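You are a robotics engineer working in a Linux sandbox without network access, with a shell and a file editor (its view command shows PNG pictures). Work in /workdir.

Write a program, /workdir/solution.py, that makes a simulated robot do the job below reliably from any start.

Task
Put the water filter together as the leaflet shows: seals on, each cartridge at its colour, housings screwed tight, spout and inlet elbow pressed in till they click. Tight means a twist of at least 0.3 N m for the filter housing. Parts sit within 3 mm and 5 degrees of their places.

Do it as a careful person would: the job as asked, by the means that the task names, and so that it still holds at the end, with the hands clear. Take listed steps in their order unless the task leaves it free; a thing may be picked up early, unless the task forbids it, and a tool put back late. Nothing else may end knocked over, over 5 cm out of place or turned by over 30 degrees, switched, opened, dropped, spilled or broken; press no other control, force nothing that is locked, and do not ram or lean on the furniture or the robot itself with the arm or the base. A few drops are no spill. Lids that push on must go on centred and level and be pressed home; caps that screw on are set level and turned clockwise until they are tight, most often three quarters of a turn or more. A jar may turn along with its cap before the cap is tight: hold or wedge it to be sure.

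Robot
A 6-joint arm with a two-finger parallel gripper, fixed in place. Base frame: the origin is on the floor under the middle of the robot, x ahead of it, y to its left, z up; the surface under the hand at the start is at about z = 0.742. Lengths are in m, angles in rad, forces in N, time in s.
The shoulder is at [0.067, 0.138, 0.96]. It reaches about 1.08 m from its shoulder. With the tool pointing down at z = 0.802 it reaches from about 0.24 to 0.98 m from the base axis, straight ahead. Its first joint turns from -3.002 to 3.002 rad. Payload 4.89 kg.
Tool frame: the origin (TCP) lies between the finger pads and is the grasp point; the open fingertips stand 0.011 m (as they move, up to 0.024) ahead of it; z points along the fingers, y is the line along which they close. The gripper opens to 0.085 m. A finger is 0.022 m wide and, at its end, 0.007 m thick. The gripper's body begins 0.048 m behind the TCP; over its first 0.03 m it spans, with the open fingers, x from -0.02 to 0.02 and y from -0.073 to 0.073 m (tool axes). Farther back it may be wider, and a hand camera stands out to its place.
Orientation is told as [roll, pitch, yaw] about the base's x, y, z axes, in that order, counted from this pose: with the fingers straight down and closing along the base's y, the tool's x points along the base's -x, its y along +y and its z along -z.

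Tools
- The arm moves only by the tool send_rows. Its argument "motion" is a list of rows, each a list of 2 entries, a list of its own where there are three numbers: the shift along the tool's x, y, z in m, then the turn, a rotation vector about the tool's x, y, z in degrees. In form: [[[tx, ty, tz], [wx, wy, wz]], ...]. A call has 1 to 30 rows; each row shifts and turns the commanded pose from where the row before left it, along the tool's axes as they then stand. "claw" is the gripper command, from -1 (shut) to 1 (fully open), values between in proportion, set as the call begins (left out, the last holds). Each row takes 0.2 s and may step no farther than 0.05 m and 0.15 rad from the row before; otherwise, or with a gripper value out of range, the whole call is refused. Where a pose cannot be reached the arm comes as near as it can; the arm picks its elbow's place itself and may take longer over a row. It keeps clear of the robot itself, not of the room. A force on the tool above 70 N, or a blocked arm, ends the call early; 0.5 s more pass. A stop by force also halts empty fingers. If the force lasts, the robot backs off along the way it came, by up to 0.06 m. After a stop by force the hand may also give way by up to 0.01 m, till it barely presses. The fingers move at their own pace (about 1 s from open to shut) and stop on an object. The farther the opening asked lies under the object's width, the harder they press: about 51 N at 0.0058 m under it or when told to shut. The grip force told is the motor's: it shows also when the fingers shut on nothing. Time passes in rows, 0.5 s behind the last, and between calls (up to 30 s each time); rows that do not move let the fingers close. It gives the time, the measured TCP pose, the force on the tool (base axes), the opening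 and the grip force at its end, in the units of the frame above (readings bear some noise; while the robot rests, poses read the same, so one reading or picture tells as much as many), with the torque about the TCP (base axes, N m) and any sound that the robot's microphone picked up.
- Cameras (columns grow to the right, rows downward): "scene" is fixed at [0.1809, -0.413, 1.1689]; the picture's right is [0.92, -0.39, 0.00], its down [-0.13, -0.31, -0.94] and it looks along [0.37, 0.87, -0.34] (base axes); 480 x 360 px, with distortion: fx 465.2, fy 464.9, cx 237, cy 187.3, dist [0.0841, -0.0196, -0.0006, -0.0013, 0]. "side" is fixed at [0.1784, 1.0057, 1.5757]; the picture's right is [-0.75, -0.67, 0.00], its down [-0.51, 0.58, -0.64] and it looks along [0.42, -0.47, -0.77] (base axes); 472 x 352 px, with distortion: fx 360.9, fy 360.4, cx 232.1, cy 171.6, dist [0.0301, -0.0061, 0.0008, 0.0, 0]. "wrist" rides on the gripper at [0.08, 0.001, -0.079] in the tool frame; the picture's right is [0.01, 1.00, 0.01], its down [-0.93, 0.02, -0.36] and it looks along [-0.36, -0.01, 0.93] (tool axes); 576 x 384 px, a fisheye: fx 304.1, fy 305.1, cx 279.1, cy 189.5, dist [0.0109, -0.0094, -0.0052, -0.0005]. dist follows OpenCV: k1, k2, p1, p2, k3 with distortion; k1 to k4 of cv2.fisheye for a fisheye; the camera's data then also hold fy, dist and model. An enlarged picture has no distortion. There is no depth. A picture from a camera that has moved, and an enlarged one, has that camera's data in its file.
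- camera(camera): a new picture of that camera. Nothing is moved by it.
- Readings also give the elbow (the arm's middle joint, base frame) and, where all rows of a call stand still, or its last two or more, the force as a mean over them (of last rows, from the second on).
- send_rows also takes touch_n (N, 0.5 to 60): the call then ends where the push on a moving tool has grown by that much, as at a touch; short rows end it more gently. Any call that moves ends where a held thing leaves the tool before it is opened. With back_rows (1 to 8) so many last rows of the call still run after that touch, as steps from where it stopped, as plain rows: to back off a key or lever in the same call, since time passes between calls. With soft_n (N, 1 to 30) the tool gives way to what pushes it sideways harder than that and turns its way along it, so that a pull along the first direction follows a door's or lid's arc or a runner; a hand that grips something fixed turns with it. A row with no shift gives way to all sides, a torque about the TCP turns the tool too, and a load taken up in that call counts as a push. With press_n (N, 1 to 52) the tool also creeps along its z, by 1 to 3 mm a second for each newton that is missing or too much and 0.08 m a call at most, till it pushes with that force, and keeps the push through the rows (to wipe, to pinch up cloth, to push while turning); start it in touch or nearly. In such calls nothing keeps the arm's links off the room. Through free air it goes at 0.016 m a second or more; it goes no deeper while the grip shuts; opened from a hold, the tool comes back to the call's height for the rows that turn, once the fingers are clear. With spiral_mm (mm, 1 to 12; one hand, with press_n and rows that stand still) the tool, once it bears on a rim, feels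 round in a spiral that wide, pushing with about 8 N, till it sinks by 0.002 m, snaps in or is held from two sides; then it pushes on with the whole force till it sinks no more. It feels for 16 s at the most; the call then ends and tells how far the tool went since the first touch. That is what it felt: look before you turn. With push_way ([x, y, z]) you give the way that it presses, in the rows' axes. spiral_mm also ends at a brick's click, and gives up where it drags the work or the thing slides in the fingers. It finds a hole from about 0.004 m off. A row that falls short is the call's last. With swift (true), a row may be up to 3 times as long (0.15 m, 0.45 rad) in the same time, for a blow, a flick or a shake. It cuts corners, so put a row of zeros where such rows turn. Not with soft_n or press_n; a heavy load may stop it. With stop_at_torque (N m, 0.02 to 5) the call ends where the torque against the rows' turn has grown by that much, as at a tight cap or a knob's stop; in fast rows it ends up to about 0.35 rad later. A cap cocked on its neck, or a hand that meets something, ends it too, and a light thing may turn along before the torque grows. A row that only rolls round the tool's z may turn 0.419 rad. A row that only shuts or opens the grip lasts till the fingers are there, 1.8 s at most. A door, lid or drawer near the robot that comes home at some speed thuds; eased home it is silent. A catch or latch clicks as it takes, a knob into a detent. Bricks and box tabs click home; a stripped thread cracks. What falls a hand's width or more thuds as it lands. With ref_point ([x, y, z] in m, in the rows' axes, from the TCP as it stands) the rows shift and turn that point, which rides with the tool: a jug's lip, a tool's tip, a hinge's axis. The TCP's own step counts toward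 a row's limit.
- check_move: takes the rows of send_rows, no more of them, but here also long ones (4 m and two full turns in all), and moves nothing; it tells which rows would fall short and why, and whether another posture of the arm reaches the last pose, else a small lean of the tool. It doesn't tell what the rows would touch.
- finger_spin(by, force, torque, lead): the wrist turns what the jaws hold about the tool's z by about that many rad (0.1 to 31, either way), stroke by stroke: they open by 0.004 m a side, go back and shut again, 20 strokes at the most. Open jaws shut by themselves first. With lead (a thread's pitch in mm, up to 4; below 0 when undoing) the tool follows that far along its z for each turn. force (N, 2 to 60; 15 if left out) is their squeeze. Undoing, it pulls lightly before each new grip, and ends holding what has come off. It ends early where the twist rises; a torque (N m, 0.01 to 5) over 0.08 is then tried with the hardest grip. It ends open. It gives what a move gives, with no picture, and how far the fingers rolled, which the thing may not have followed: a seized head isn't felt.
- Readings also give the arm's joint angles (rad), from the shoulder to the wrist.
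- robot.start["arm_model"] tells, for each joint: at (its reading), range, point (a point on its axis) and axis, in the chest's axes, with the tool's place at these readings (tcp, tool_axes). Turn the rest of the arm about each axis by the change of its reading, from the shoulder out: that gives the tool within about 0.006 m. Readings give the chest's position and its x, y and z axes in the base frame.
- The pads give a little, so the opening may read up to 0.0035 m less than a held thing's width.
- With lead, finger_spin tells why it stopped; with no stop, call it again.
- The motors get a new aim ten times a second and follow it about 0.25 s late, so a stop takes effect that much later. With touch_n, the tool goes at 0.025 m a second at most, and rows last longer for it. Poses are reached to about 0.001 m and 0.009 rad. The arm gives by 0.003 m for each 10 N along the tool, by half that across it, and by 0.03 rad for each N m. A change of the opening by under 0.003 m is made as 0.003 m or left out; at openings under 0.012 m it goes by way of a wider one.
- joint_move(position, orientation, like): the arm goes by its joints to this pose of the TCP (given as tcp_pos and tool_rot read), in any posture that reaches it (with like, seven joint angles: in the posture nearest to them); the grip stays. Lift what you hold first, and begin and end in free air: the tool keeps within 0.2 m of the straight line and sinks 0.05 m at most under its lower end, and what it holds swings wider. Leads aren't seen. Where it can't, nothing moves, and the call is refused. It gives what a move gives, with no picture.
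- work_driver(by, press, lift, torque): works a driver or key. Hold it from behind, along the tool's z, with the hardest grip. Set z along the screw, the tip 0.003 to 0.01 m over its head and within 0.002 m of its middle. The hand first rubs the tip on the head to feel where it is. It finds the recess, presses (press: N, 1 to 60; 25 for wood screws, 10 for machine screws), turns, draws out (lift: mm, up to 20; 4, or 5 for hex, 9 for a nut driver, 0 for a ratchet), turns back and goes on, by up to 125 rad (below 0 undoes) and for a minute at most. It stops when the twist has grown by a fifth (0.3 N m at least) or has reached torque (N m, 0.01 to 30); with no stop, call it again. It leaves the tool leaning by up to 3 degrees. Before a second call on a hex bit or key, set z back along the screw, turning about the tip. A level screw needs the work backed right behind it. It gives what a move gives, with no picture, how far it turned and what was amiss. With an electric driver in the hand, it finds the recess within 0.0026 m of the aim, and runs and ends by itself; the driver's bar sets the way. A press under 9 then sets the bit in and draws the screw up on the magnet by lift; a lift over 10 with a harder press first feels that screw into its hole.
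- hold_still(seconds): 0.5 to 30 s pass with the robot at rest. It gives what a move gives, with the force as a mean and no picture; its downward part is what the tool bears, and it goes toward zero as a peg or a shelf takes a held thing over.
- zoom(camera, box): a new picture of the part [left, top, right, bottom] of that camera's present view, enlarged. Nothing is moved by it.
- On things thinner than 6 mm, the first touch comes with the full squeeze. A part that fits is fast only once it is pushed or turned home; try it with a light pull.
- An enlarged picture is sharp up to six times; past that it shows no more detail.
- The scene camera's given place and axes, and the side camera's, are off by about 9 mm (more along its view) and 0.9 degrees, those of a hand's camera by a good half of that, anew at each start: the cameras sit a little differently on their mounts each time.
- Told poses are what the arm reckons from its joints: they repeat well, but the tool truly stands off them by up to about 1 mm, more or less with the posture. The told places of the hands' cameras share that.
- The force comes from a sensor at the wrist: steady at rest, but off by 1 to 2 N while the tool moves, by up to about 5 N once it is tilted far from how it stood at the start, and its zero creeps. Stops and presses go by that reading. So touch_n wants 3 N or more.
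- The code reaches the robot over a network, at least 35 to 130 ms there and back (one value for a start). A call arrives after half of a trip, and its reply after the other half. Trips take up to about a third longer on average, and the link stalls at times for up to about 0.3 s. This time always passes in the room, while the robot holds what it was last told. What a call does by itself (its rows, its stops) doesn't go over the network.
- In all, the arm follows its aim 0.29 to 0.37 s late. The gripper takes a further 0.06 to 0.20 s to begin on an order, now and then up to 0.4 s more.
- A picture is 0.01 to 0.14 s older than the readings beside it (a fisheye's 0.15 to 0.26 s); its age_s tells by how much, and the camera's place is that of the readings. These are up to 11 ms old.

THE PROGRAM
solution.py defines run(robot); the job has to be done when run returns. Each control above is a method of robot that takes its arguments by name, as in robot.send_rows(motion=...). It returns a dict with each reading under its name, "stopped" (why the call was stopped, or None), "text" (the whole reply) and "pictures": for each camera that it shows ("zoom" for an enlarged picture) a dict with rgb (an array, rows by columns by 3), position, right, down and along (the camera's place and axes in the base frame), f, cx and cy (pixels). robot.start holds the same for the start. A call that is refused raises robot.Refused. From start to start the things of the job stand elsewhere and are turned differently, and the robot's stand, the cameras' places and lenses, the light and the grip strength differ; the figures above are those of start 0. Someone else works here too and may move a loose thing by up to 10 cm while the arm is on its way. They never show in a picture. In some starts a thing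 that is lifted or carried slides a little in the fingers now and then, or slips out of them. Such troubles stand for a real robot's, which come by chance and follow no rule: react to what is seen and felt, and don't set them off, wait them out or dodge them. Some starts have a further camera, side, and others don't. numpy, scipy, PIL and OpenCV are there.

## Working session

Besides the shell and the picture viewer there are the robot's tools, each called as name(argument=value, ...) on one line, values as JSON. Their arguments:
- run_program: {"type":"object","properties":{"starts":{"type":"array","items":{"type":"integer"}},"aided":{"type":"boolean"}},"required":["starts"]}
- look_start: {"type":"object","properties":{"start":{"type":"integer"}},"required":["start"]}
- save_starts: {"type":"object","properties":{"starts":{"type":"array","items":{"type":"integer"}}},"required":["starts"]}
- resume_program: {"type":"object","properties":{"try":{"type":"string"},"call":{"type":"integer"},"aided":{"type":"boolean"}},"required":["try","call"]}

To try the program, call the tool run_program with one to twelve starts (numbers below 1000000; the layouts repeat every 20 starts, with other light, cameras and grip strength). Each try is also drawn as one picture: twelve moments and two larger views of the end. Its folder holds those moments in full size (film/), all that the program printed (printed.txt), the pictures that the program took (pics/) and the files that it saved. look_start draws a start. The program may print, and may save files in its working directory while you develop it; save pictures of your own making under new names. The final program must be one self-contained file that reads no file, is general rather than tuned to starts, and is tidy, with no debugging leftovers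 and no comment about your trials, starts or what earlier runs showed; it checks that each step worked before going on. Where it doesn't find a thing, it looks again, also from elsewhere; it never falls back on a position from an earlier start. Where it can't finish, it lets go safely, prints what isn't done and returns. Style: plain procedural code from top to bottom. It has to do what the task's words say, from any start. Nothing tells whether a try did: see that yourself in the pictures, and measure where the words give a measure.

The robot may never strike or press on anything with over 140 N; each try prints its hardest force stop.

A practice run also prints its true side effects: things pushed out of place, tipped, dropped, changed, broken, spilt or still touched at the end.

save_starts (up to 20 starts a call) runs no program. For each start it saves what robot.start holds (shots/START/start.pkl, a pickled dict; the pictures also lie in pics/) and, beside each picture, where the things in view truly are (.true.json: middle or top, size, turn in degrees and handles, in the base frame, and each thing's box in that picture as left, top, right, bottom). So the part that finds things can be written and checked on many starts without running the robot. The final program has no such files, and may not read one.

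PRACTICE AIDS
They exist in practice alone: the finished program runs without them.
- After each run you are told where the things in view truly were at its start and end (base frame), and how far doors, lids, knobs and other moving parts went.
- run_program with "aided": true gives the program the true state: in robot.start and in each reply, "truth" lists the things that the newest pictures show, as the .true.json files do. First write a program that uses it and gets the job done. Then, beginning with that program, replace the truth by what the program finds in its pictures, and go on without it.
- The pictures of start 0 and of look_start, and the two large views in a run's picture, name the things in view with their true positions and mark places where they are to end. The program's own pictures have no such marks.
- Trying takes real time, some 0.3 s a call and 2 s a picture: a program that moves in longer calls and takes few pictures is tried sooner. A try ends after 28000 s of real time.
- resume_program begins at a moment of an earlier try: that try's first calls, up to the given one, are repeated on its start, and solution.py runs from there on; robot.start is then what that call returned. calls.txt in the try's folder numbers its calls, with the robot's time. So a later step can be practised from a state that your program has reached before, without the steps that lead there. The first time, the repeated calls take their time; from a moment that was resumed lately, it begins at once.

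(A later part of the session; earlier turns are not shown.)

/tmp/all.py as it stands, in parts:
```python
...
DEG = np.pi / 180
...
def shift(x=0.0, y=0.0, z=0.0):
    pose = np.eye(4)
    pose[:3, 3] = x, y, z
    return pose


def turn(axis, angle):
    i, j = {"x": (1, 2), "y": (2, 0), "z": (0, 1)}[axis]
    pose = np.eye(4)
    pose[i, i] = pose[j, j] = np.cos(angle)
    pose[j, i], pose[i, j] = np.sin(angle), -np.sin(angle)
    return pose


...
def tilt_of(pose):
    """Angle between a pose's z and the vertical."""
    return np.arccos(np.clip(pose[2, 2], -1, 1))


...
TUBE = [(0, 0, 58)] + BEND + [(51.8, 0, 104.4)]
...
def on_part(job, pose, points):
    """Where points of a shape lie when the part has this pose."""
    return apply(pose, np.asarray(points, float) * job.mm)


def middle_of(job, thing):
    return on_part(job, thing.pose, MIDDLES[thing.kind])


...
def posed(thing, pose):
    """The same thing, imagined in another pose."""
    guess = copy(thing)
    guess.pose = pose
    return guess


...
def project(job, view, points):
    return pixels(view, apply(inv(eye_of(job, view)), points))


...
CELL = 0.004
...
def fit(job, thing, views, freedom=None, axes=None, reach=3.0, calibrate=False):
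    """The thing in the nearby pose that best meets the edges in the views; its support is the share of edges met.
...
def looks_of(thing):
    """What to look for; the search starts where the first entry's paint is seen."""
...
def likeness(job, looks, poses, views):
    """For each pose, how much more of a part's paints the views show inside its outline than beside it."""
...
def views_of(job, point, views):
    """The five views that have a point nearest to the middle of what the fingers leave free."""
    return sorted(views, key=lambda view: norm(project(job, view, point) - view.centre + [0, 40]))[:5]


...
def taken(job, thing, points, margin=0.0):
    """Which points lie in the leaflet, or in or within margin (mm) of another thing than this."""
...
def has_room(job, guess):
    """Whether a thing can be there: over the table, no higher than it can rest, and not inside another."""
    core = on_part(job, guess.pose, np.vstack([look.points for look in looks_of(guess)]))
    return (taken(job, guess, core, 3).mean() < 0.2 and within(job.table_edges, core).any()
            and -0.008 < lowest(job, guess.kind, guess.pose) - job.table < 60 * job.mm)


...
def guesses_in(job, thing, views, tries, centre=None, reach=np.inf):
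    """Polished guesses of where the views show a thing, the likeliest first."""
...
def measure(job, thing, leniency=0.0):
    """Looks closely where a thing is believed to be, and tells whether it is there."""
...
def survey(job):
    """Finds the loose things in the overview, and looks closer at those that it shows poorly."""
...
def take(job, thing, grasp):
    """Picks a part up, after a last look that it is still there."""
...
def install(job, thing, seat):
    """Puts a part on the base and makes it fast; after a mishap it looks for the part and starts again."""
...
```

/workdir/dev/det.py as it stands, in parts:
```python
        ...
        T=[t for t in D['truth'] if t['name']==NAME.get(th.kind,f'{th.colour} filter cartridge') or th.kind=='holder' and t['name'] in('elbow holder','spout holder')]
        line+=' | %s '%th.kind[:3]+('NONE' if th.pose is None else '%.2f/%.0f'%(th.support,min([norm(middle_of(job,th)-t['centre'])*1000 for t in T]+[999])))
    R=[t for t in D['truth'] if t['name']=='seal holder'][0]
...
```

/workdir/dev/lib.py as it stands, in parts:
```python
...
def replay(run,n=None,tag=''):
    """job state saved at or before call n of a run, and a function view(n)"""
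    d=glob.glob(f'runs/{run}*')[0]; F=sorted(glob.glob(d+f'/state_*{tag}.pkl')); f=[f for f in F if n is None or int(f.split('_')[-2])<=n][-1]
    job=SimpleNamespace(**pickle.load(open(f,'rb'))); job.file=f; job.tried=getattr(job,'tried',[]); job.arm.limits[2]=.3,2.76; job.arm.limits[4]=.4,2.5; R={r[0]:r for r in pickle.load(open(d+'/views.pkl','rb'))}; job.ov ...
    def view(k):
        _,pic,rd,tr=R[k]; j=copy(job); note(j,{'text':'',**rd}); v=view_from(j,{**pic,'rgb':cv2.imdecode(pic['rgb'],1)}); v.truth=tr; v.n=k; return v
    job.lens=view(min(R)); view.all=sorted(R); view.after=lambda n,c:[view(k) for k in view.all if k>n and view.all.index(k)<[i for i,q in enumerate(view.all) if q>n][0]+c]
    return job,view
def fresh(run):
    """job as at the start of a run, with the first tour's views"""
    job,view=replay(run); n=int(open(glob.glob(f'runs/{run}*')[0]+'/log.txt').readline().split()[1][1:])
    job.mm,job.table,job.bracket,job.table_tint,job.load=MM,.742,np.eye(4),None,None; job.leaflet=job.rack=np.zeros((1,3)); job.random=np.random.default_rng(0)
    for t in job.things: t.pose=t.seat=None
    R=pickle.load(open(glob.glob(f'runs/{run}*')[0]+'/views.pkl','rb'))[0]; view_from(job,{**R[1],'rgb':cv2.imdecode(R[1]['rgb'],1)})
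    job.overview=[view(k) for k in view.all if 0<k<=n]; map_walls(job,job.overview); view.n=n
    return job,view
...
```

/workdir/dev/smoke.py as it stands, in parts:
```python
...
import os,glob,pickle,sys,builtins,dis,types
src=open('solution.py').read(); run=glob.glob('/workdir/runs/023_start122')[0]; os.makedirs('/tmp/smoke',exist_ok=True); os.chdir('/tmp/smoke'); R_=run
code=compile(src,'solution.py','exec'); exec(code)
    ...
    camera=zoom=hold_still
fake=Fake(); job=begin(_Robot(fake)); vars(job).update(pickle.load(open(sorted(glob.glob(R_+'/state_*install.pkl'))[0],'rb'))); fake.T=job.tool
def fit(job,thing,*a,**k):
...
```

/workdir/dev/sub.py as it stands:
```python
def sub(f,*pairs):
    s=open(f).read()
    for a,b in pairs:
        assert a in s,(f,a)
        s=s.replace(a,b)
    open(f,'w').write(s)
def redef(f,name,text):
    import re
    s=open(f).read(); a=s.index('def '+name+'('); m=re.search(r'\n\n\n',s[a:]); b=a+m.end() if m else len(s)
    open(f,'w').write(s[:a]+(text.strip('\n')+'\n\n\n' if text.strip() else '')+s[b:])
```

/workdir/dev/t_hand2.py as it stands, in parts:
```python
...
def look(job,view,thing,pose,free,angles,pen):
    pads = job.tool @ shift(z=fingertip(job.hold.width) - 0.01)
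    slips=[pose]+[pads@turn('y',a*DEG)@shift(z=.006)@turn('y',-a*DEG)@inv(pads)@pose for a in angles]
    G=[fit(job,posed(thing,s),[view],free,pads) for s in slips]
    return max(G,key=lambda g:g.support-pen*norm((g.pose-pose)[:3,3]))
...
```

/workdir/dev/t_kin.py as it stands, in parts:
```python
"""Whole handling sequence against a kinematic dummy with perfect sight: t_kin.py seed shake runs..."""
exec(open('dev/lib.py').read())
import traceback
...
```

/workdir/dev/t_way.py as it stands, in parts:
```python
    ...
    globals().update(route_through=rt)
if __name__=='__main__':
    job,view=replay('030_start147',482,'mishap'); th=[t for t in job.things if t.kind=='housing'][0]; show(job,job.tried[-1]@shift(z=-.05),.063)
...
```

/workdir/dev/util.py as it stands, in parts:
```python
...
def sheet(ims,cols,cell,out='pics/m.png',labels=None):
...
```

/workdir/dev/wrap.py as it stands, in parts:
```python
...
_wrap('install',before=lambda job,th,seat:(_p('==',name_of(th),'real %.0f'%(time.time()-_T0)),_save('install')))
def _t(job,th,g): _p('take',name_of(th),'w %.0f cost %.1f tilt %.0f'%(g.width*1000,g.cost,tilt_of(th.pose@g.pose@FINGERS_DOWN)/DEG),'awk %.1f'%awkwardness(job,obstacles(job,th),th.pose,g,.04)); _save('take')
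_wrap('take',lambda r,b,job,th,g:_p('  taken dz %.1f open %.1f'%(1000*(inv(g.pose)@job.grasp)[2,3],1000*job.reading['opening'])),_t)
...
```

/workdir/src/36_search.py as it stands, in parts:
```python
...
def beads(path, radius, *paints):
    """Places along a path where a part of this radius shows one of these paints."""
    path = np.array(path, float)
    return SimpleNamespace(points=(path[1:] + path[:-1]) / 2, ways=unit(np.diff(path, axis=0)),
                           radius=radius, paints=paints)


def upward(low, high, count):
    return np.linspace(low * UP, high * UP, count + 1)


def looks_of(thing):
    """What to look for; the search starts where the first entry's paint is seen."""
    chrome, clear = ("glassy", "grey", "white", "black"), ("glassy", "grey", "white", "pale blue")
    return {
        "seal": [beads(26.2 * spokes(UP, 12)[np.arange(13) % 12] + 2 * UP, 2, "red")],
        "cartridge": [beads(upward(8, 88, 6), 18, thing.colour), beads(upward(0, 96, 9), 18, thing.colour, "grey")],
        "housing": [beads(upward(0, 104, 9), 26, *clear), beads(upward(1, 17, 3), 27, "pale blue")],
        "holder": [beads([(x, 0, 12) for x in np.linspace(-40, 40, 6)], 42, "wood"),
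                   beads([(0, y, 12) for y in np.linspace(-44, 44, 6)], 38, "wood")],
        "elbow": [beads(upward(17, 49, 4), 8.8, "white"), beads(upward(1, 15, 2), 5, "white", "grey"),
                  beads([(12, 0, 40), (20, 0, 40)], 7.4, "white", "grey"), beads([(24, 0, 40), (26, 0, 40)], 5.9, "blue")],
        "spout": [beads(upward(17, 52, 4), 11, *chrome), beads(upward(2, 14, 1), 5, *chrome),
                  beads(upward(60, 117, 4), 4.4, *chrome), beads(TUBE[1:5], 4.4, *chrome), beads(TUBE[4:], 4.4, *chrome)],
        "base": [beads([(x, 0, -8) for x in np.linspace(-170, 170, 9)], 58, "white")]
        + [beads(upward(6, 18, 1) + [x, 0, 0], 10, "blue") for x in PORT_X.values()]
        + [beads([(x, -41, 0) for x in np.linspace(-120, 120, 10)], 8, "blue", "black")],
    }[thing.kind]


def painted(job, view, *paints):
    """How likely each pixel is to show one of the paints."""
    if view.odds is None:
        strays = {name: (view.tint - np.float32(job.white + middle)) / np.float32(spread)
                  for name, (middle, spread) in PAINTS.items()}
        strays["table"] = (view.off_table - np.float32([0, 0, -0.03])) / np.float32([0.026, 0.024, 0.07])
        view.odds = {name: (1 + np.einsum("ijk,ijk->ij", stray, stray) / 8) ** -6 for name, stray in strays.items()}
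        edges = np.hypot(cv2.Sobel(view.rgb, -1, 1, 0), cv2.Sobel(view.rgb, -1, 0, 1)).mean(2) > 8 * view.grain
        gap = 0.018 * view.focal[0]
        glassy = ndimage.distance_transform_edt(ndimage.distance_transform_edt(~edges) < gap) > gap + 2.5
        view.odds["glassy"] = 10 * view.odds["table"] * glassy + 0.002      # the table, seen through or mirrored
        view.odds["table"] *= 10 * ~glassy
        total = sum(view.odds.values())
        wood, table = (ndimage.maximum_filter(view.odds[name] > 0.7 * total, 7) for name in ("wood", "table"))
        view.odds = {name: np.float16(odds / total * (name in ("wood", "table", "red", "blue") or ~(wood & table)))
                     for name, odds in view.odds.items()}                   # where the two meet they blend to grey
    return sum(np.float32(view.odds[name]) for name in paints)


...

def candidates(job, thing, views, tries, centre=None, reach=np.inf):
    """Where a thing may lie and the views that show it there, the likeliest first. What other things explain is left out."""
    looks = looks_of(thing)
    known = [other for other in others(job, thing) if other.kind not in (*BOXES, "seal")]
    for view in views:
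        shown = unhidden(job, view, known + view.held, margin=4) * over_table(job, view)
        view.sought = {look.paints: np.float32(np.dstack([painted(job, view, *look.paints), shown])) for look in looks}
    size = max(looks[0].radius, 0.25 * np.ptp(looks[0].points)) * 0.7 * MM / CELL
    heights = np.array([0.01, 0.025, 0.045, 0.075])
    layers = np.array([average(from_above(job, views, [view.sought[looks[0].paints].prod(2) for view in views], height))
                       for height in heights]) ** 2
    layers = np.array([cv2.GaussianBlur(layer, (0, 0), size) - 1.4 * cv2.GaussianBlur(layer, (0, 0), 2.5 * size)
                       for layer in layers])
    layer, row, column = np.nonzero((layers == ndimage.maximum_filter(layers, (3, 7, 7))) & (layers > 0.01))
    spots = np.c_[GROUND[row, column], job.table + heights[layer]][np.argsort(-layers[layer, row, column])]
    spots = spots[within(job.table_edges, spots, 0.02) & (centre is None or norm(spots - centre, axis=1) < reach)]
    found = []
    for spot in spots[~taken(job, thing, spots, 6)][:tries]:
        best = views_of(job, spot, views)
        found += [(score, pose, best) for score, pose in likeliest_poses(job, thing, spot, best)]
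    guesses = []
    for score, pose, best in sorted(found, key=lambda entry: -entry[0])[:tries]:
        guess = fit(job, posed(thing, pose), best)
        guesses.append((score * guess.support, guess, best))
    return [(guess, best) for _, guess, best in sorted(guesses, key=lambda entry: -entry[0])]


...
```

View /workdir/pics/m.png

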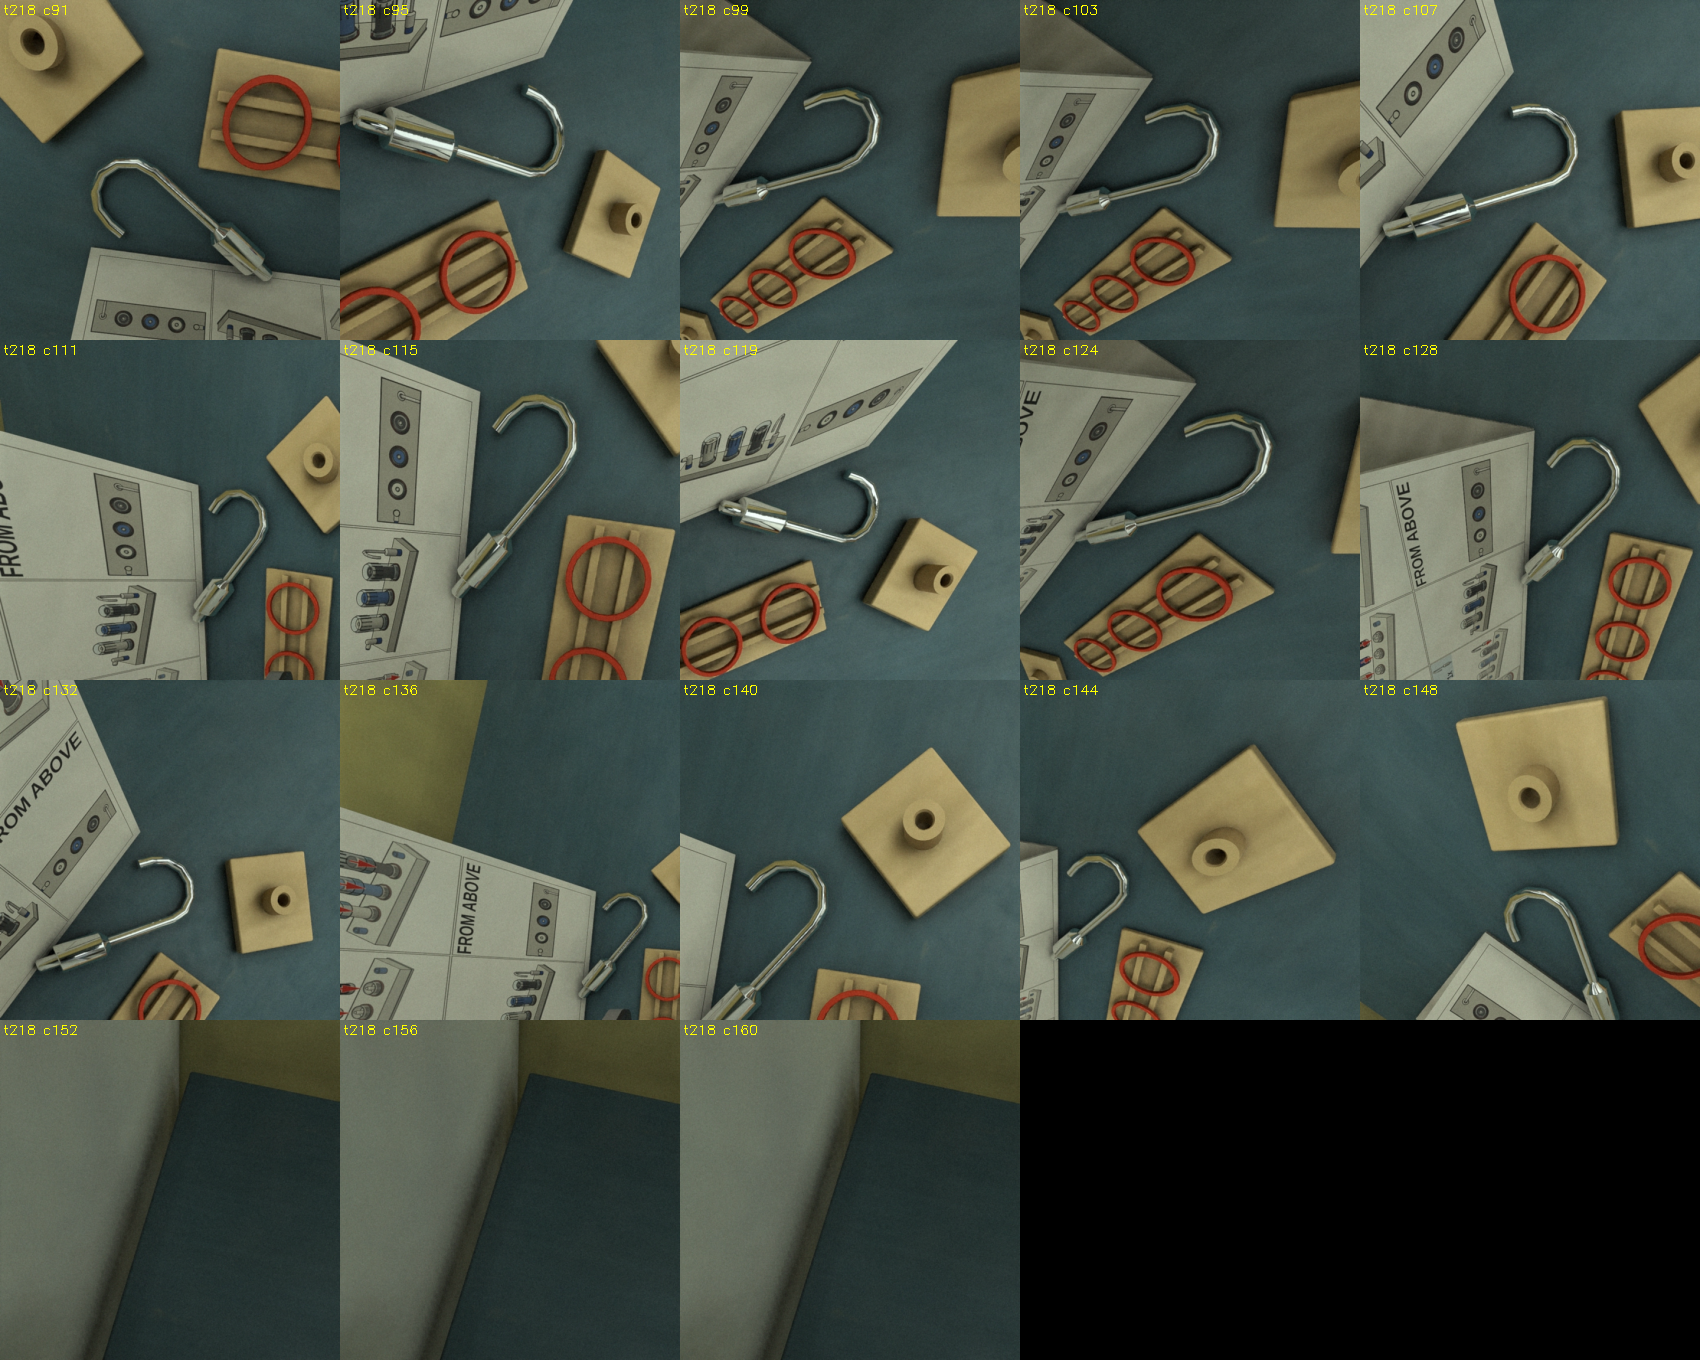

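```bash
cd /workdir && cat src/32_room.py | sed -n 1,113p; cat > /tmp/t.py <<'E'
exec(open('dev/lib.py').read())
def ridge(job,v):
    s=0.0028*v.focal[0]/(v.told[2,3]-job.table)/1.15
    g=np.log(v.rgb.mean(2)+15); gx,gy=(cv2.Sobel(g,-1,*o)/8 for o in((1,0),(0,1))); m=np.hypot(gx,gy)
    B=cv2.GaussianBlur(np.dstack([m,gx,gy]),(0,0),s)
    r=(B[...,0]-np.hypot(B[...,1],B[...,2]))*s
    return r-np.median(r),s
ims=[]
for run,ns in (('037_start217',(778,800,804)),('037_start218',(91,128))):
    job,view=replay(run,ns[0])
    if run[-1]=='8':
        ns=list(ns)+[v.n for v in views_of(job,np.array([.9,-.3,.76]),[view(k) for k in view.all if 0<k<35])[:3]]
    for n in ns:
        v=view(n); r,s=ridge(job,v); print(n,v.rgb.shape,round(s,1)); ims+=[v.rgb.astype(np.uint8),np.dstack([np.clip(r/.25*255,0,255).astype(np.uint8)]*3)]
sheet(ims,4,420)
E
python /tmp/t.py
```

```text
# ---------------------------------------------------------------- the table and the room

CELL = 0.004
GROUND = np.stack(np.meshgrid(np.arange(-0.5, 1.4, CELL), np.arange(-1.4, 1.4, CELL)), -1)


def from_above(job, views, images, height):
    """The images laid onto the level plane at this height: one layer for each, NaN where it sees nothing."""
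    plane = np.dstack([GROUND, np.full(GROUND.shape[:2], job.table + height)])
    layers = np.full((len(views), *GROUND.shape[:2]), np.nan, np.float32)
    for layer, view, image in zip(layers, views, images):
        steep = norm(GROUND - view.told[:2, 3], axis=2) < 1.5 * (view.told[2, 3] - job.table)
        places = project(job, view, plane[steep])
        seen = sampled(unhidden(job, view, margin=5), places) > 0.99
        layer[steep] = np.where(seen, sampled(image, places), np.nan)
    return layers


def average(layers):
    return np.nansum(layers, 0) / np.maximum(np.isfinite(layers).sum(0), 1)


def is_table(job, view):
    return (norm(view.off_table / [0.08, 0.08, 0.3], axis=2) < 1) & (tints(view.rgb)[..., 0] < job.table_tint[0] + 0.13)


def blobs(mask, least=1):
    """The connected patches of a mask, the largest first."""
    _, labels, stats, _ = cv2.connectedComponentsWithStats(mask.astype(np.uint8))
    return [labels == i + 1 for i in np.argsort(-stats[1:, 4]) if stats[i + 1, 4] >= least]


def within(sides, points, margin=0.0):
    return np.all([points[..., :2] @ side[:2] < side[2] - margin for side in sides], 0)


def over_table(job, view):
    """Mask of the picture that has the table top behind it, and neither the leaflet nor the room."""
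    cells = GROUND[::2, ::2][within(job.table_edges, GROUND[::2, ::2], 0.008)]
    cells = np.c_[cells, np.full(len(cells), job.table)]
    cells = cells[cKDTree(job.leaflet).query(cells, distance_upper_bound=0.009)[0] > 0.009]
    square = np.array([[-1, -1, 0], [1, -1, 0], [1, 1, 0], [-1, 1, 0]]) * CELL
    mask = np.zeros(view.rgb.shape[:2], np.uint8)
    for tile in project(job, view, cells[:, None] + square).astype(np.int32):
        cv2.fillConvexPoly(mask, tile, 1)
    return mask


def map_walls(job, views):
    """Bounds the hand's room by the robot's foot and the table seen so far: walls may stand just beyond it."""
    bare = average(from_above(job, views, [is_table(job, view) for view in views], 0)) > 0.5
    top = np.any(blobs(ndimage.binary_opening(bare, iterations=5), 1200) + [bare & False], 0)
    foot = job.arm.shoulder[:2] + 0.35 * spokes([0, 0, 1], 12)[:, :2]
    job.walls = ConvexHull(np.vstack([GROUND[top], foot])).equations * [1, 1, -1]
    job.table_edges = ConvexHull(GROUND[top]).equations * [1, 1, -1] if top.any() else job.walls


def map_leaflet(job, views):
    """Points on the leaflet: the large pale board that leans back from its front edge."""
    paper = average(from_above(job, views, [painted(job, view, "white", "grey", "black") for view in views], 0)) > 0.6
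    paper &= within(job.table_edges, GROUND)
    paper &= (abs((GROUND - job.base.pose[:2, 3]) @ job.base.pose[:2, :2]) > [0.2, 0.075]).any(2)
    disc = cv2.getStructuringElement(cv2.MORPH_ELLIPSE, (19, 19))
    paper = cv2.morphologyEx(ndimage.binary_fill_holes(paper).astype(np.uint8), cv2.MORPH_OPEN, disc)
    for patch in blobs(paper, 1200)[:1]:
        cells = GROUND[patch]
        frames = [turn("z", heading(cells.mean(0)) + angle * DEG) for angle in range(-70, 71)]
        spans = [cells @ frame[:2, :2] for frame in frames]
        best = np.argmax([(span[:, 0] < span[:, 0].min() + 0.012).sum() for span in spans])
        front, left = spans[best].min(0)
        left, right = np.percentile(spans[best][spans[best][:, 0] < front + 0.06, 1], (0, 100))
        wedge = lattice((front, left, 0), (front + 0.2, right, 0.28), 0.01)
        job.leaflet = apply(above(frames[best], job.table), wedge[wedge[:, 2] < 1.45 * (wedge[:, 0] - front) + 0.012])


def map_rack(job, views):
    """Points on the seals' rack: a wooden strip with two rails along its middle."""
    wood = average(from_above(job, views, [painted(job, view, "wood", "red") for view in views], 0.01)) > 0.5
    wood &= within(job.table_edges, GROUND, 0.02)
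    for holder in others(job):
        if holder.kind == "holder":
            wood &= (abs((GROUND - holder.pose[:2, 3]) @ holder.pose[:2, :2]) > 52 * job.mm).any(2)
    for patch in blobs(ndimage.binary_opening(wood, iterations=2), 400)[:1]:
        centre, size, angle = cv2.minAreaRect(GROUND[patch].astype(np.float32))
        pose = shift(*centre, job.table) @ turn("z", (angle + 90 * (size[1] > size[0])) * DEG)
        half_length = max(size) / 2 / job.mm
        job.rack = on_part(job, pose, np.vstack([lattice((-half_length, -36, 8), (half_length, 36, 8), 3.5),
                                                 lattice((-half_length, -14, 15), (half_length, 14, 15), 3.5)]))


def tour(job, reach):
    """Wide views from above the table, as far as reach from the middle of the work."""
    stations = [shift(*job.arm.shoulder[:2], job.table + 0.34) @ turn("z", pan * DEG) @ shift(radius) @ FINGERS_DOWN
                for radius, step in ((0.42, 27), (0.75, 18)) for pan in range(-108, 109, step)]
    stations = [pose for pose in stations if norm(pose[:2, 3] - job.middle) < reach]
    slide(job, above(job.tool, np.clip(job.table + 0.3 - job.tool[2, 3], 0, 0.06)))
    for view in job.overview:               # the earlier views now serve only to tell where the table is
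        view.odds = view.sought = view.tint = None
    views = [wide_view(job)]
    hand = hand_balls(job, FULL_OPENING)
    while True:
        map_walls(job, job.overview + views)
        tree = obstacles(job)
        safe = [pose for pose in stations if clearance(job, tree, pose, hand) > 0.019]
        if not safe:
            return views
        nearest = min(safe, key=lambda pose: norm(pose[:3, 3] - job.tool[:3, 3]))
        stations = [pose for pose in stations if pose is not nearest]
        travel(job, nearest)
        pause(job)
        views.append(wide_view(job))


778 (576, 576, 3) 5.8
800 (576, 576, 3) 5.2
804 (576, 576, 3) 2.9
91 (576, 576, 3) 5.3
128 (576, 576, 3) 4.8
22 (384, 576, 3) 1.9
18 (384, 576, 3) 1.9
14 (384, 576, 3) 1.9
```

View /workdir/pics/m.png

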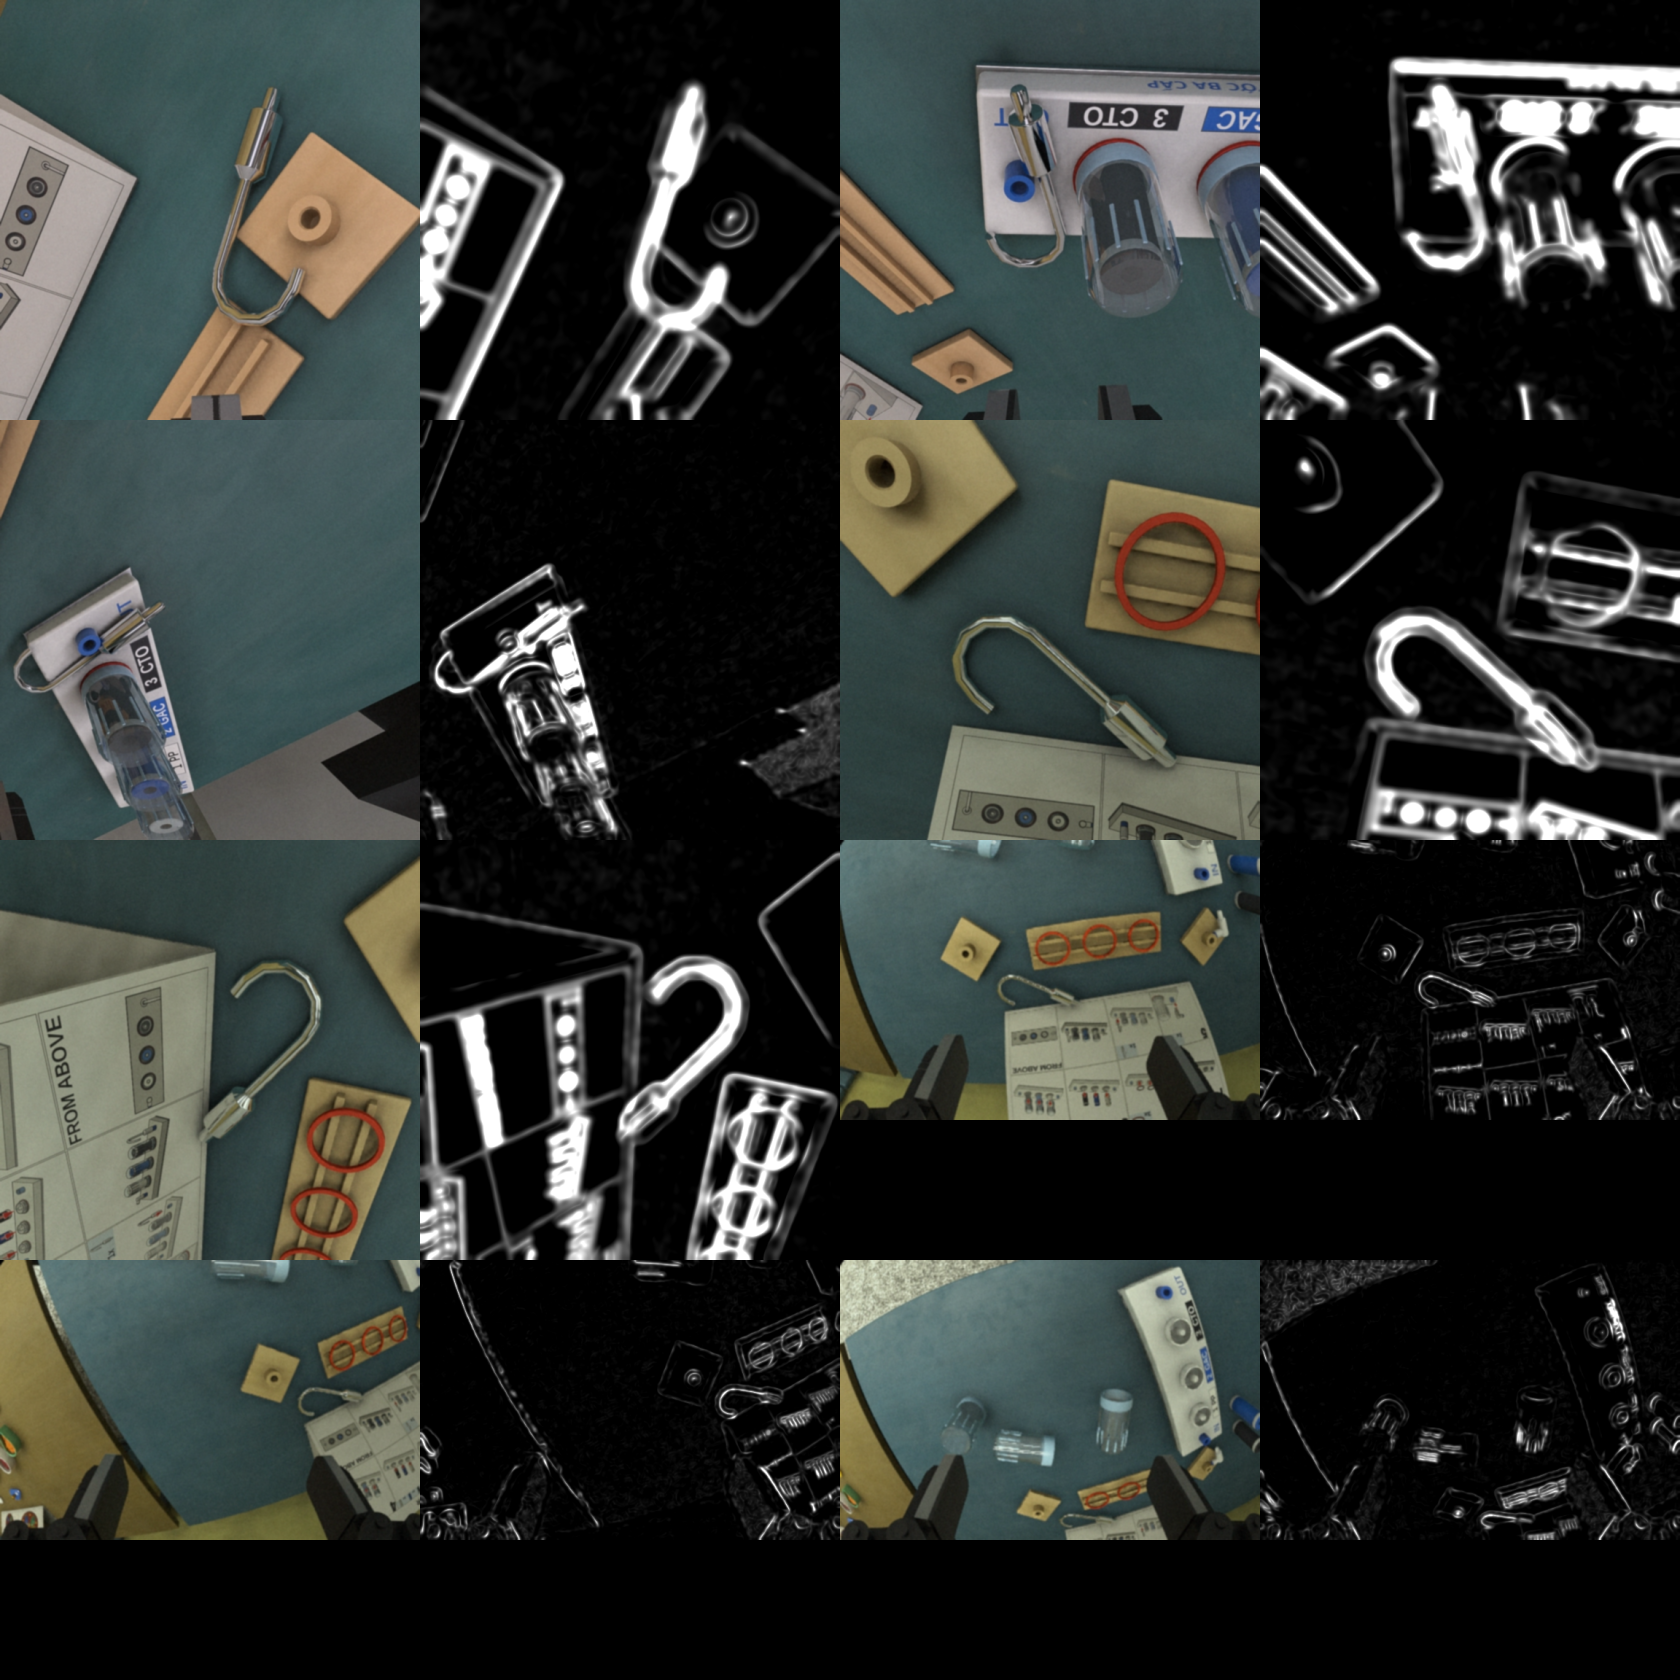

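```bash
cd /workdir && cp -r src /tmp/src_037 && ls runs | tr '\n' ' ' | sed 's/_start/:/g'; cat > /tmp/e.py <<'E'
exec(open('dev/sub.py').read())
f='src/36_search.py'
sub(f,('''    chrome, clear = ("glassy", "grey", "white", "black"), ("glassy", "grey", "white", "pale blue")
''','''    clear = ("glassy", "grey", "white", "pale blue")
'''),
('''        "spout": [beads(upward(17, 52, 4), 11, *chrome), beads(upward(2, 14, 1), 5, *chrome),
                  beads(upward(60, 117, 4), 4.4, *chrome), beads(TUBE[1:5], 4.4, *chrome), beads(TUBE[4:], 4.4, *chrome)],
''','''        "spout": [beads(upward(17, 52, 4), 11, "chrome"), beads(upward(2, 14, 1), 5, "chrome")]
        + [beads(path, 4.4, "chrome") for path in (upward(60, 117, 4), TUBE[1:5], TUBE[4:])],
'''),
('''def painted(job, view, *paints):''','''def streaks(job, view):
    """How much a picture is streaked light and dark round each pixel, as chrome is on any ground; a lone edge counts little."""
    blur = 0.003 * view.focal[0] / (view.told[2, 3] - job.table)
    slopes = [cv2.Sobel(np.log(view.rgb.mean(2) + 15), -1, *order) * float(blur) for order in ((1, 0), (0, 1))]
    total, across, down = (cv2.GaussianBlur(image, (0, 0), blur) for image in (np.hypot(*slopes), *slopes))
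    ridges = total - np.hypot(across, down)
    return np.tanh(np.maximum(ridges - np.median(ridges), 0) / np.sqrt(blur) / 1.3)


def painted(job, view, *paints):'''),
('''# where the two meet they blend to grey
''','''# where the two meet they blend to grey
        view.odds["chrome"] = np.float16(streaks(job, view) * (1 - view.odds["red"] - view.odds["blue"]))
'''),
('''def candidates(job''','''def lying_along(job, looks, layer):
    """How well each cell of a map of paint suits the first of these looks, the rest lying flat beside it in any direction."""
    result = np.zeros(layer.shape)
    cells = np.argwhere(layer > 0.1)
    for angle in range(0, 360, 6):
        for side in (1, -1):
            pose = turn("z", angle * DEG) @ turn("x", side * np.pi / 2) @ shift(*(-job.mm * looks[0].points.mean(0)))
            steps = [np.rint(on_part(job, pose, look.points)[:, None, 1::-1] / CELL).astype(int) for look in looks]
            shares = [layer.take((cells + step) @ [layer.shape[1], 1], mode="clip").mean(0) for step in steps]
            np.maximum.at(result, tuple(cells.T), np.prod(shares, 0) ** (1 / len(looks)))
    return result


def candidates(job'''),
('''                       for height in heights]) ** 2
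    layers = np.array([cv2.GaussianBlur(layer, (0, 0), size) - 1.4 * cv2.GaussianBlur(layer, (0, 0), 2.5 * size)
                       for layer in layers])
''','''                       for height in heights])
    if thing.kind == "spout":
        layers = np.array([lying_along(job, looks, np.maximum(layer - 0.7 * cv2.GaussianBlur(layer, (0, 0), 4), 0.01))
                           for layer in layers])
    else:
        layers = np.array([cv2.GaussianBlur(layer, (0, 0), size) - 1.4 * cv2.GaussianBlur(layer, (0, 0), 2.5 * size)
                           for layer in layers ** 2])
'''))
E
python /tmp/e.py
cat > dev/t_spout.py <<'E'
"""overview search for the spout on recorded runs: t_spout.py k n [runs]"""
exec(open('dev/lib.py').read())
import re
def spout_truth(run):
    d=glob.glob(f'runs/{run}*')[0]; L=open(d+'/log.txt').read()
    F=sorted(glob.glob(d+'/state_*install.pkl'))
    return pickle.load(open(F[0],'rb'))['things'][-1] if F else None
def dist(job,a,b): return 1000*norm(on_part(job,a,[(0,0,0),TUBE[1],TUBE[-1]])-on_part(job,b,[(0,0,0),TUBE[1],TUBE[-1]]),axis=1).max()
if __name__=='__main__':
  runs=sys.argv[3:] or [d[5:-10] for d in sorted(glob.glob('runs/0[23]*/views.pkl')) if glob.glob(d[:-9]+'state*survey.pkl') and d>'runs/023']
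  for run in runs[int(sys.argv[1])::int(sys.argv[2])]:
    T=spout_truth(run); d=glob.glob(f'runs/{run}*')[0]
    n=int(sorted(glob.glob(d+'/state_*measure.pkl'))[0].split('_')[-2])
    job,view=replay(run,n,'measure'); n=int(open(d+'/log.txt').readline().split()[1][1:]); job.overview=[view(k) for k in view.all if 0<k<=n]
    th=job.things[-1]; th.pose=None; t=time.time(); out=[]
    for g in islice(guesses_in(job,th,job.overview,6),3):
        e=dist(job,g.pose,T.pose) if T and T.pose is not None else -1; out.append('%.2f/%.0f'%(g.support,e))
        if e<0: out.append(str(np.round(middle_of(job,g),3)))
        if e<12: break
    print(run,'tilt %.0f'%(tilt_of(T.pose)/DEG) if T and T.pose is not None else '',*out,'%.0fs'%(time.time()-t),flush=True)
E
python dev/t_spout.py 0 2 037_start218 037_start217 037_start216 037_start215 & python dev/t_spout.py 1 2 037_start218 037_start217 037_start216 037_start215; wait
```

```text
002:0 003:0 004:0 005:0 006:0 007:0 008:0 009:0 010:0 011:0 012:0 013:0 014:0 015:0 016:0 018:0 018:1 018:7 018:8 019:40 019:41 019:42 019:43 019:44 019:45 019:46 019:47 019:48 019:49 020:100 020:101 021:100 021:101 021:102 021:104 022:120 022:121 022:122 022:123 022:124 022:125 023:120 023:121 023:122 023:123 023:124 023:125 024:126 024:127 024:128 024:129 024:130 024:131 024:132 024:133 024:134 024:135 025:126 025:129 025:130 025:135 026:127 027:127 028:127 028:131 028:7 029:130 030:136 030:137 030:138 030:139 030:140 030:143 030:144 030:145 030:147 030:149 030:151 030:152 031:151 032:151 033:151 034:200 034:201 034:202 034:203 034:204 034:205 034:206 034:207 034:208 034:209 035:207 036:207 037:210 037:211 037:212 037:213 037:214 037:215 037:216 037:217 037:218 037:219 037_start218  0.83/-1 [ 0.905 -0.296  0.758] 16s
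037_start217 tilt 84 0.84/81 0.84/81 0.51/201 30s
037_start216 tilt 90 0.83/2 16s
037_start215 tilt 100 0.56/256 0.45/134 0.48/148 24s
```

```bash
cd /workdir && cat > dev/d_spout.py <<'E'
__name__='x'; exec(open('dev/t_spout.py').read())
run=sys.argv[1]; T=spout_truth(run); d=glob.glob(f'runs/{run}*')[0]
n=int(sorted(glob.glob(d+'/state_*measure.pkl'))[0].split('_')[-2])
job,view=replay(run,n,'measure'); n=int(open(d+'/log.txt').readline().split()[1][1:]); job.overview=[view(k) for k in view.all if 0<k<=n]
th=job.things[-1]; th.pose=None; body=on_part(job,T.pose,(0,0,34))
lp=likeliest_poses
def likeliest_poses(job,thing,spot,views):
    t=time.time(); r=list(lp(job,thing,spot,views)); print(np.round(1000*(spot-body)),[('%.2f'%s,'%.0f'%dist(job,p,T.pose)) for s,p in r],'%.1fs'%(time.time()-t)); return r
t=time.time(); C=candidates(job,th,job.overview,6); print(time.time()-t,[('%.2f'%g.support,'%.0f'%dist(job,g.pose,T.pose),has_room(job,g)) for g,_ in C])
V=views_of(job,body,job.overview); g=fit(job,posed(th,T.pose),V); print('true',likeness(job,looks_of(th),T.pose[None],V),[likeness(job,[l],T.pose[None],V).round(2) for l in looks_of(th)],g.support,has_room(job,g),taken(job,th,body[None],6))
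ims=[]
for v in V:
    c=tuple(project(job,v,middle_of(job,g))); s=v.sought[('chrome',)]
    ims+=[cv2.getRectSubPix(v.rgb,(180,180),c).astype(np.uint8),cv2.getRectSubPix(np.uint8(np.dstack([s[...,0],s.prod(2),s.prod(2)]).clip(0,1)*255),(180,180),c)]
sheet(ims[::2]+ims[1::2],5,300)
E
python dev/d_spout.py 037_start215
```

```text
[-44.  54. -19.] [('0.16', '132'), ('0.15', '143')] 0.2s
[ -4. 174.  -4.] [('0.14', '259'), ('0.13', '224')] 0.2s
[  4. 206.  -4.] [('0.13', '257'), ('0.13', '258')] 0.2s
[ 12. 250.  -4.] [('0.13', '327'), ('0.09', '326')] 0.1s
[ 20. 282.  -4.] [('0.11', '343'), ('0.10', '342')] 0.2s
[  8. 326.  -4.] [('0.09', '374'), ('0.07', '389')] 0.2s
4.25719428062439 [('0.56', '255', np.True_), ('0.43', '130', np.True_), ('0.45', '147', np.True_), ('0.50', '256', np.True_), ('0.50', '256', np.True_), ('0.26', '224', np.True_)]
true [0.33472466] [array([0.33], dtype=float32), array([0.25], dtype=float32), array([0.27], dtype=float32), array([0.43], dtype=float32), array([0.42], dtype=float32)] 0.814382896015549 True [False]
```

View /workdir/pics/m.png

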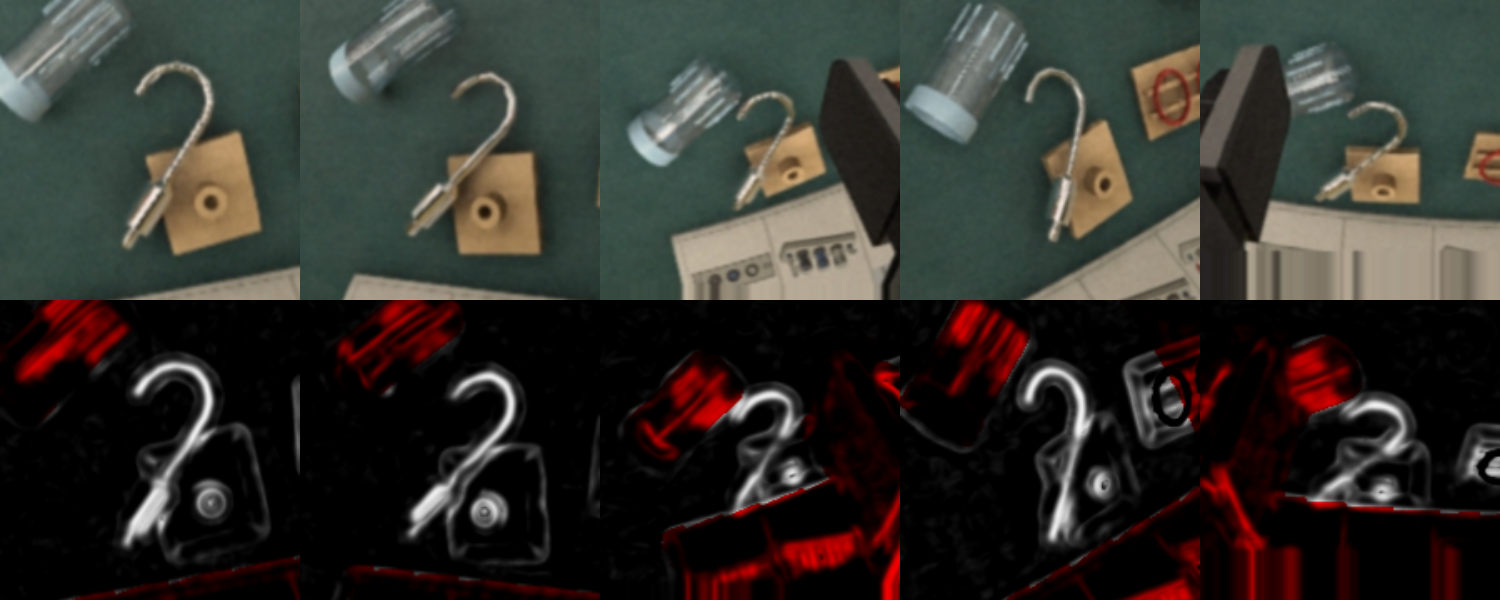

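```bash
cd /workdir && cat > /tmp/e.py <<'E'
exec(open('dev/sub.py').read())
f='src/36_search.py'
s=open(f).read(); a=s.index('def lying_along'); b=s.index('def candidates'); open(f,'w').write(s[:a]+s[b:])
sub(f,('''                       for height in heights])
    if thing.kind == "spout":
        layers = np.array([lying_along(job, looks, np.maximum(layer - 0.7 * cv2.GaussianBlur(layer, (0, 0), 4), 0.01))
                           for layer in layers])
    else:
        layers = np.array([cv2.GaussianBlur(layer, (0, 0), size) - 1.4 * cv2.GaussianBlur(layer, (0, 0), 2.5 * size)
                           for layer in layers ** 2])
''','''                       for height in heights]) ** 2
    layers = np.array([cv2.GaussianBlur(layer, (0, 0), size) - 1.4 * cv2.GaussianBlur(layer, (0, 0), 2.5 * size)
                       for layer in layers])
'''),
('''    layer, row, column = np.nonzero((layers == ndimage.maximum_filter(layers, (3, 7, 7))) & (layers > 0.01))
''','''    faintest, count = (0.002, 40) if thing.kind == "spout" else (0.01, tries)
    layer, row, column = np.nonzero((layers == ndimage.maximum_filter(layers, (3, 7, 7))) & (layers > faintest))
'''),
("spots, 6)][:tries]:","spots, 6)][:count]:"))
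E
python /tmp/e.py; (timeout 570 python dev/t_spout.py 0 2 > /tmp/a.txt 2>&1 & timeout 570 python dev/t_spout.py 1 2 > /tmp/b.txt 2>&1; wait); sort /tmp/a.txt /tmp/b.txt | sed 's/_start/:/' | cut -c1-80 | paste - - 
```

```text
023:120 tilt 98 17s	023:121 tilt 1 0.70/5 24s
023:122 tilt 87 0.77/2 22s	023:123 tilt 86 0.73/3 22s
023:124 tilt 100 0.58/267 0.66/289 0.30/134 29s	023:125 tilt 97 0.84/4 25s
024:126 tilt 83 0.61/165 0.62/166 0.62/166 51s	024:127 tilt 100 0.83/2 21s
024:128 tilt 94 0.52/154 0.74/3 35s	024:129 tilt 91 0.75/3 21s
024:130 tilt 93 0.94/3 16s	024:131 tilt 85 0.80/7 20s
024:132 tilt 93 0.83/1 22s	024:133 tilt 93 0.80/3 19s
024:134 tilt 91 0.80/2 22s	024:135 tilt 100 0.78/3 22s
025:126 tilt 83 0.68/4 23s	025:129 tilt 90 0.76/3 22s
025:130 tilt 93 0.93/2 17s	025:135 tilt 99 0.80/3 22s
030:137 tilt 85 0.84/2 22s	030:138 tilt 93 0.57/105 0.59/99 0.61/116 38s
030:139 tilt 25 0.62/540 0.51/539 0.39/575 29s	030:140 tilt 98 0.76/2 18s
030:143 tilt 83 0.81/3 22s	030:144 tilt 102 31s
030:145 tilt 97 0.35/608 0.49/130 0.31/635 32s	030:147 tilt 100 18s
030:149 tilt 90 0.59/174 0.51/162 39s	030:151 tilt 86 0.63/7 22s
030:152 tilt 93 0.82/1 21s	034:200  0.25/-1 [0.49  0.064 0.818] 37s
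034:201 tilt 22 0.72/52 0.45/482 23s	034:202 tilt 86 0.79/3 21s
034:203 tilt 83 0.75/2 21s	034:204 tilt 100 0.65/255 0.67/252 33s
034:205 tilt 98 0.88/3 25s	034:206 tilt 83 0.60/198 0.60/198 0.60/198 33s
034:207 tilt 99 0.86/3 22s	034:208 tilt 94 0.73/3 30s
```

```bash
cd /workdir && sed -i "s/r=list(lp(job,thing,spot,views)); print(/r=list(lp(job,thing,spot,views)); K.append(1); (norm(spot-body)<.04) and print(len(K),/; s/^lp=likeliest_poses/lp=likeliest_poses; K=[]/" dev/d_spout.py; for r in 023_start120 023_start124 030_start144 030_start138 034_start206; do echo $r; python dev/d_spout.py $r | sed 's/np.//g; s/, dtype=float32//g; s/array//g'; done
```

```text
023_start120
4 [-32. -13.  18.] [('0.08', '73'), ('0.08', '93')] 0.1s
9.164663076400757 [('0.52', '486', False_), ('0.56', '484', False_), ('0.59', '427', False_), ('0.54', '488', False_), ('0.44', '447', False_), ('0.46', '480', False_)]
true [0.20588881] [([0.08]), ([0.22]), ([0.22]), ([0.29]), ([0.25])] 0.8346560846560847 True [False]
023_start124
8.592319965362549 [('0.58', '267', True_), ('0.49', '360', False_), ('0.43', '300', True_), ('0.33', '118', True_), ('0.40', '362', False_), ('0.29', '118', True_)]
true [0.13240148] [([0.05]), ([0.06]), ([0.17]), ([0.25]), ([0.17])] 0.7690721649484537 True [False]
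030_start144
8.423192977905273 [('0.63', '308', False_), ('0.63', '304', False_), ('0.56', '296', False_), ('0.46', '454', False_), ('0.45', '406', True_), ('0.36', '440', True_)]
true [0.16983397] [([0.09]), ([0.1]), ([0.18]), ([0.29]), ([0.24])] 0.8440545808966862 True [False]
030_start138
14 [ 5. -8. -1.] [('0.15', '10'), ('0.14', '13')] 0.1s
8.578645706176758 [('0.63', '575', False_), ('0.59', '585', False_), ('0.57', '105', True_), ('0.53', '107', True_), ('0.48', '107', True_), ('0.36', '193', True_)]
true [0.08389527] [([-0.]), ([-0.]), ([0.16]), ([0.24]), ([0.14])] 0.773851590106007 True [False]
034_start206
1 [  1. -23.  -1.] [('0.09', '161'), ('0.07', '100')] 0.1s
9 [-3. 21. 14.] [('0.12', '168'), ('0.11', '190')] 0.1s
8.172246217727661 [('0.53', '169', True_), ('0.58', '186', True_), ('0.58', '185', True_), ('0.58', '221', True_), ('0.57', '272', True_), ('0.47', '176', True_)]
true [0.08546057] [([0.08]), ([0.14]), ([0.06]), ([0.13]), ([0.03])] 0.7223910840932117 True [False]
```

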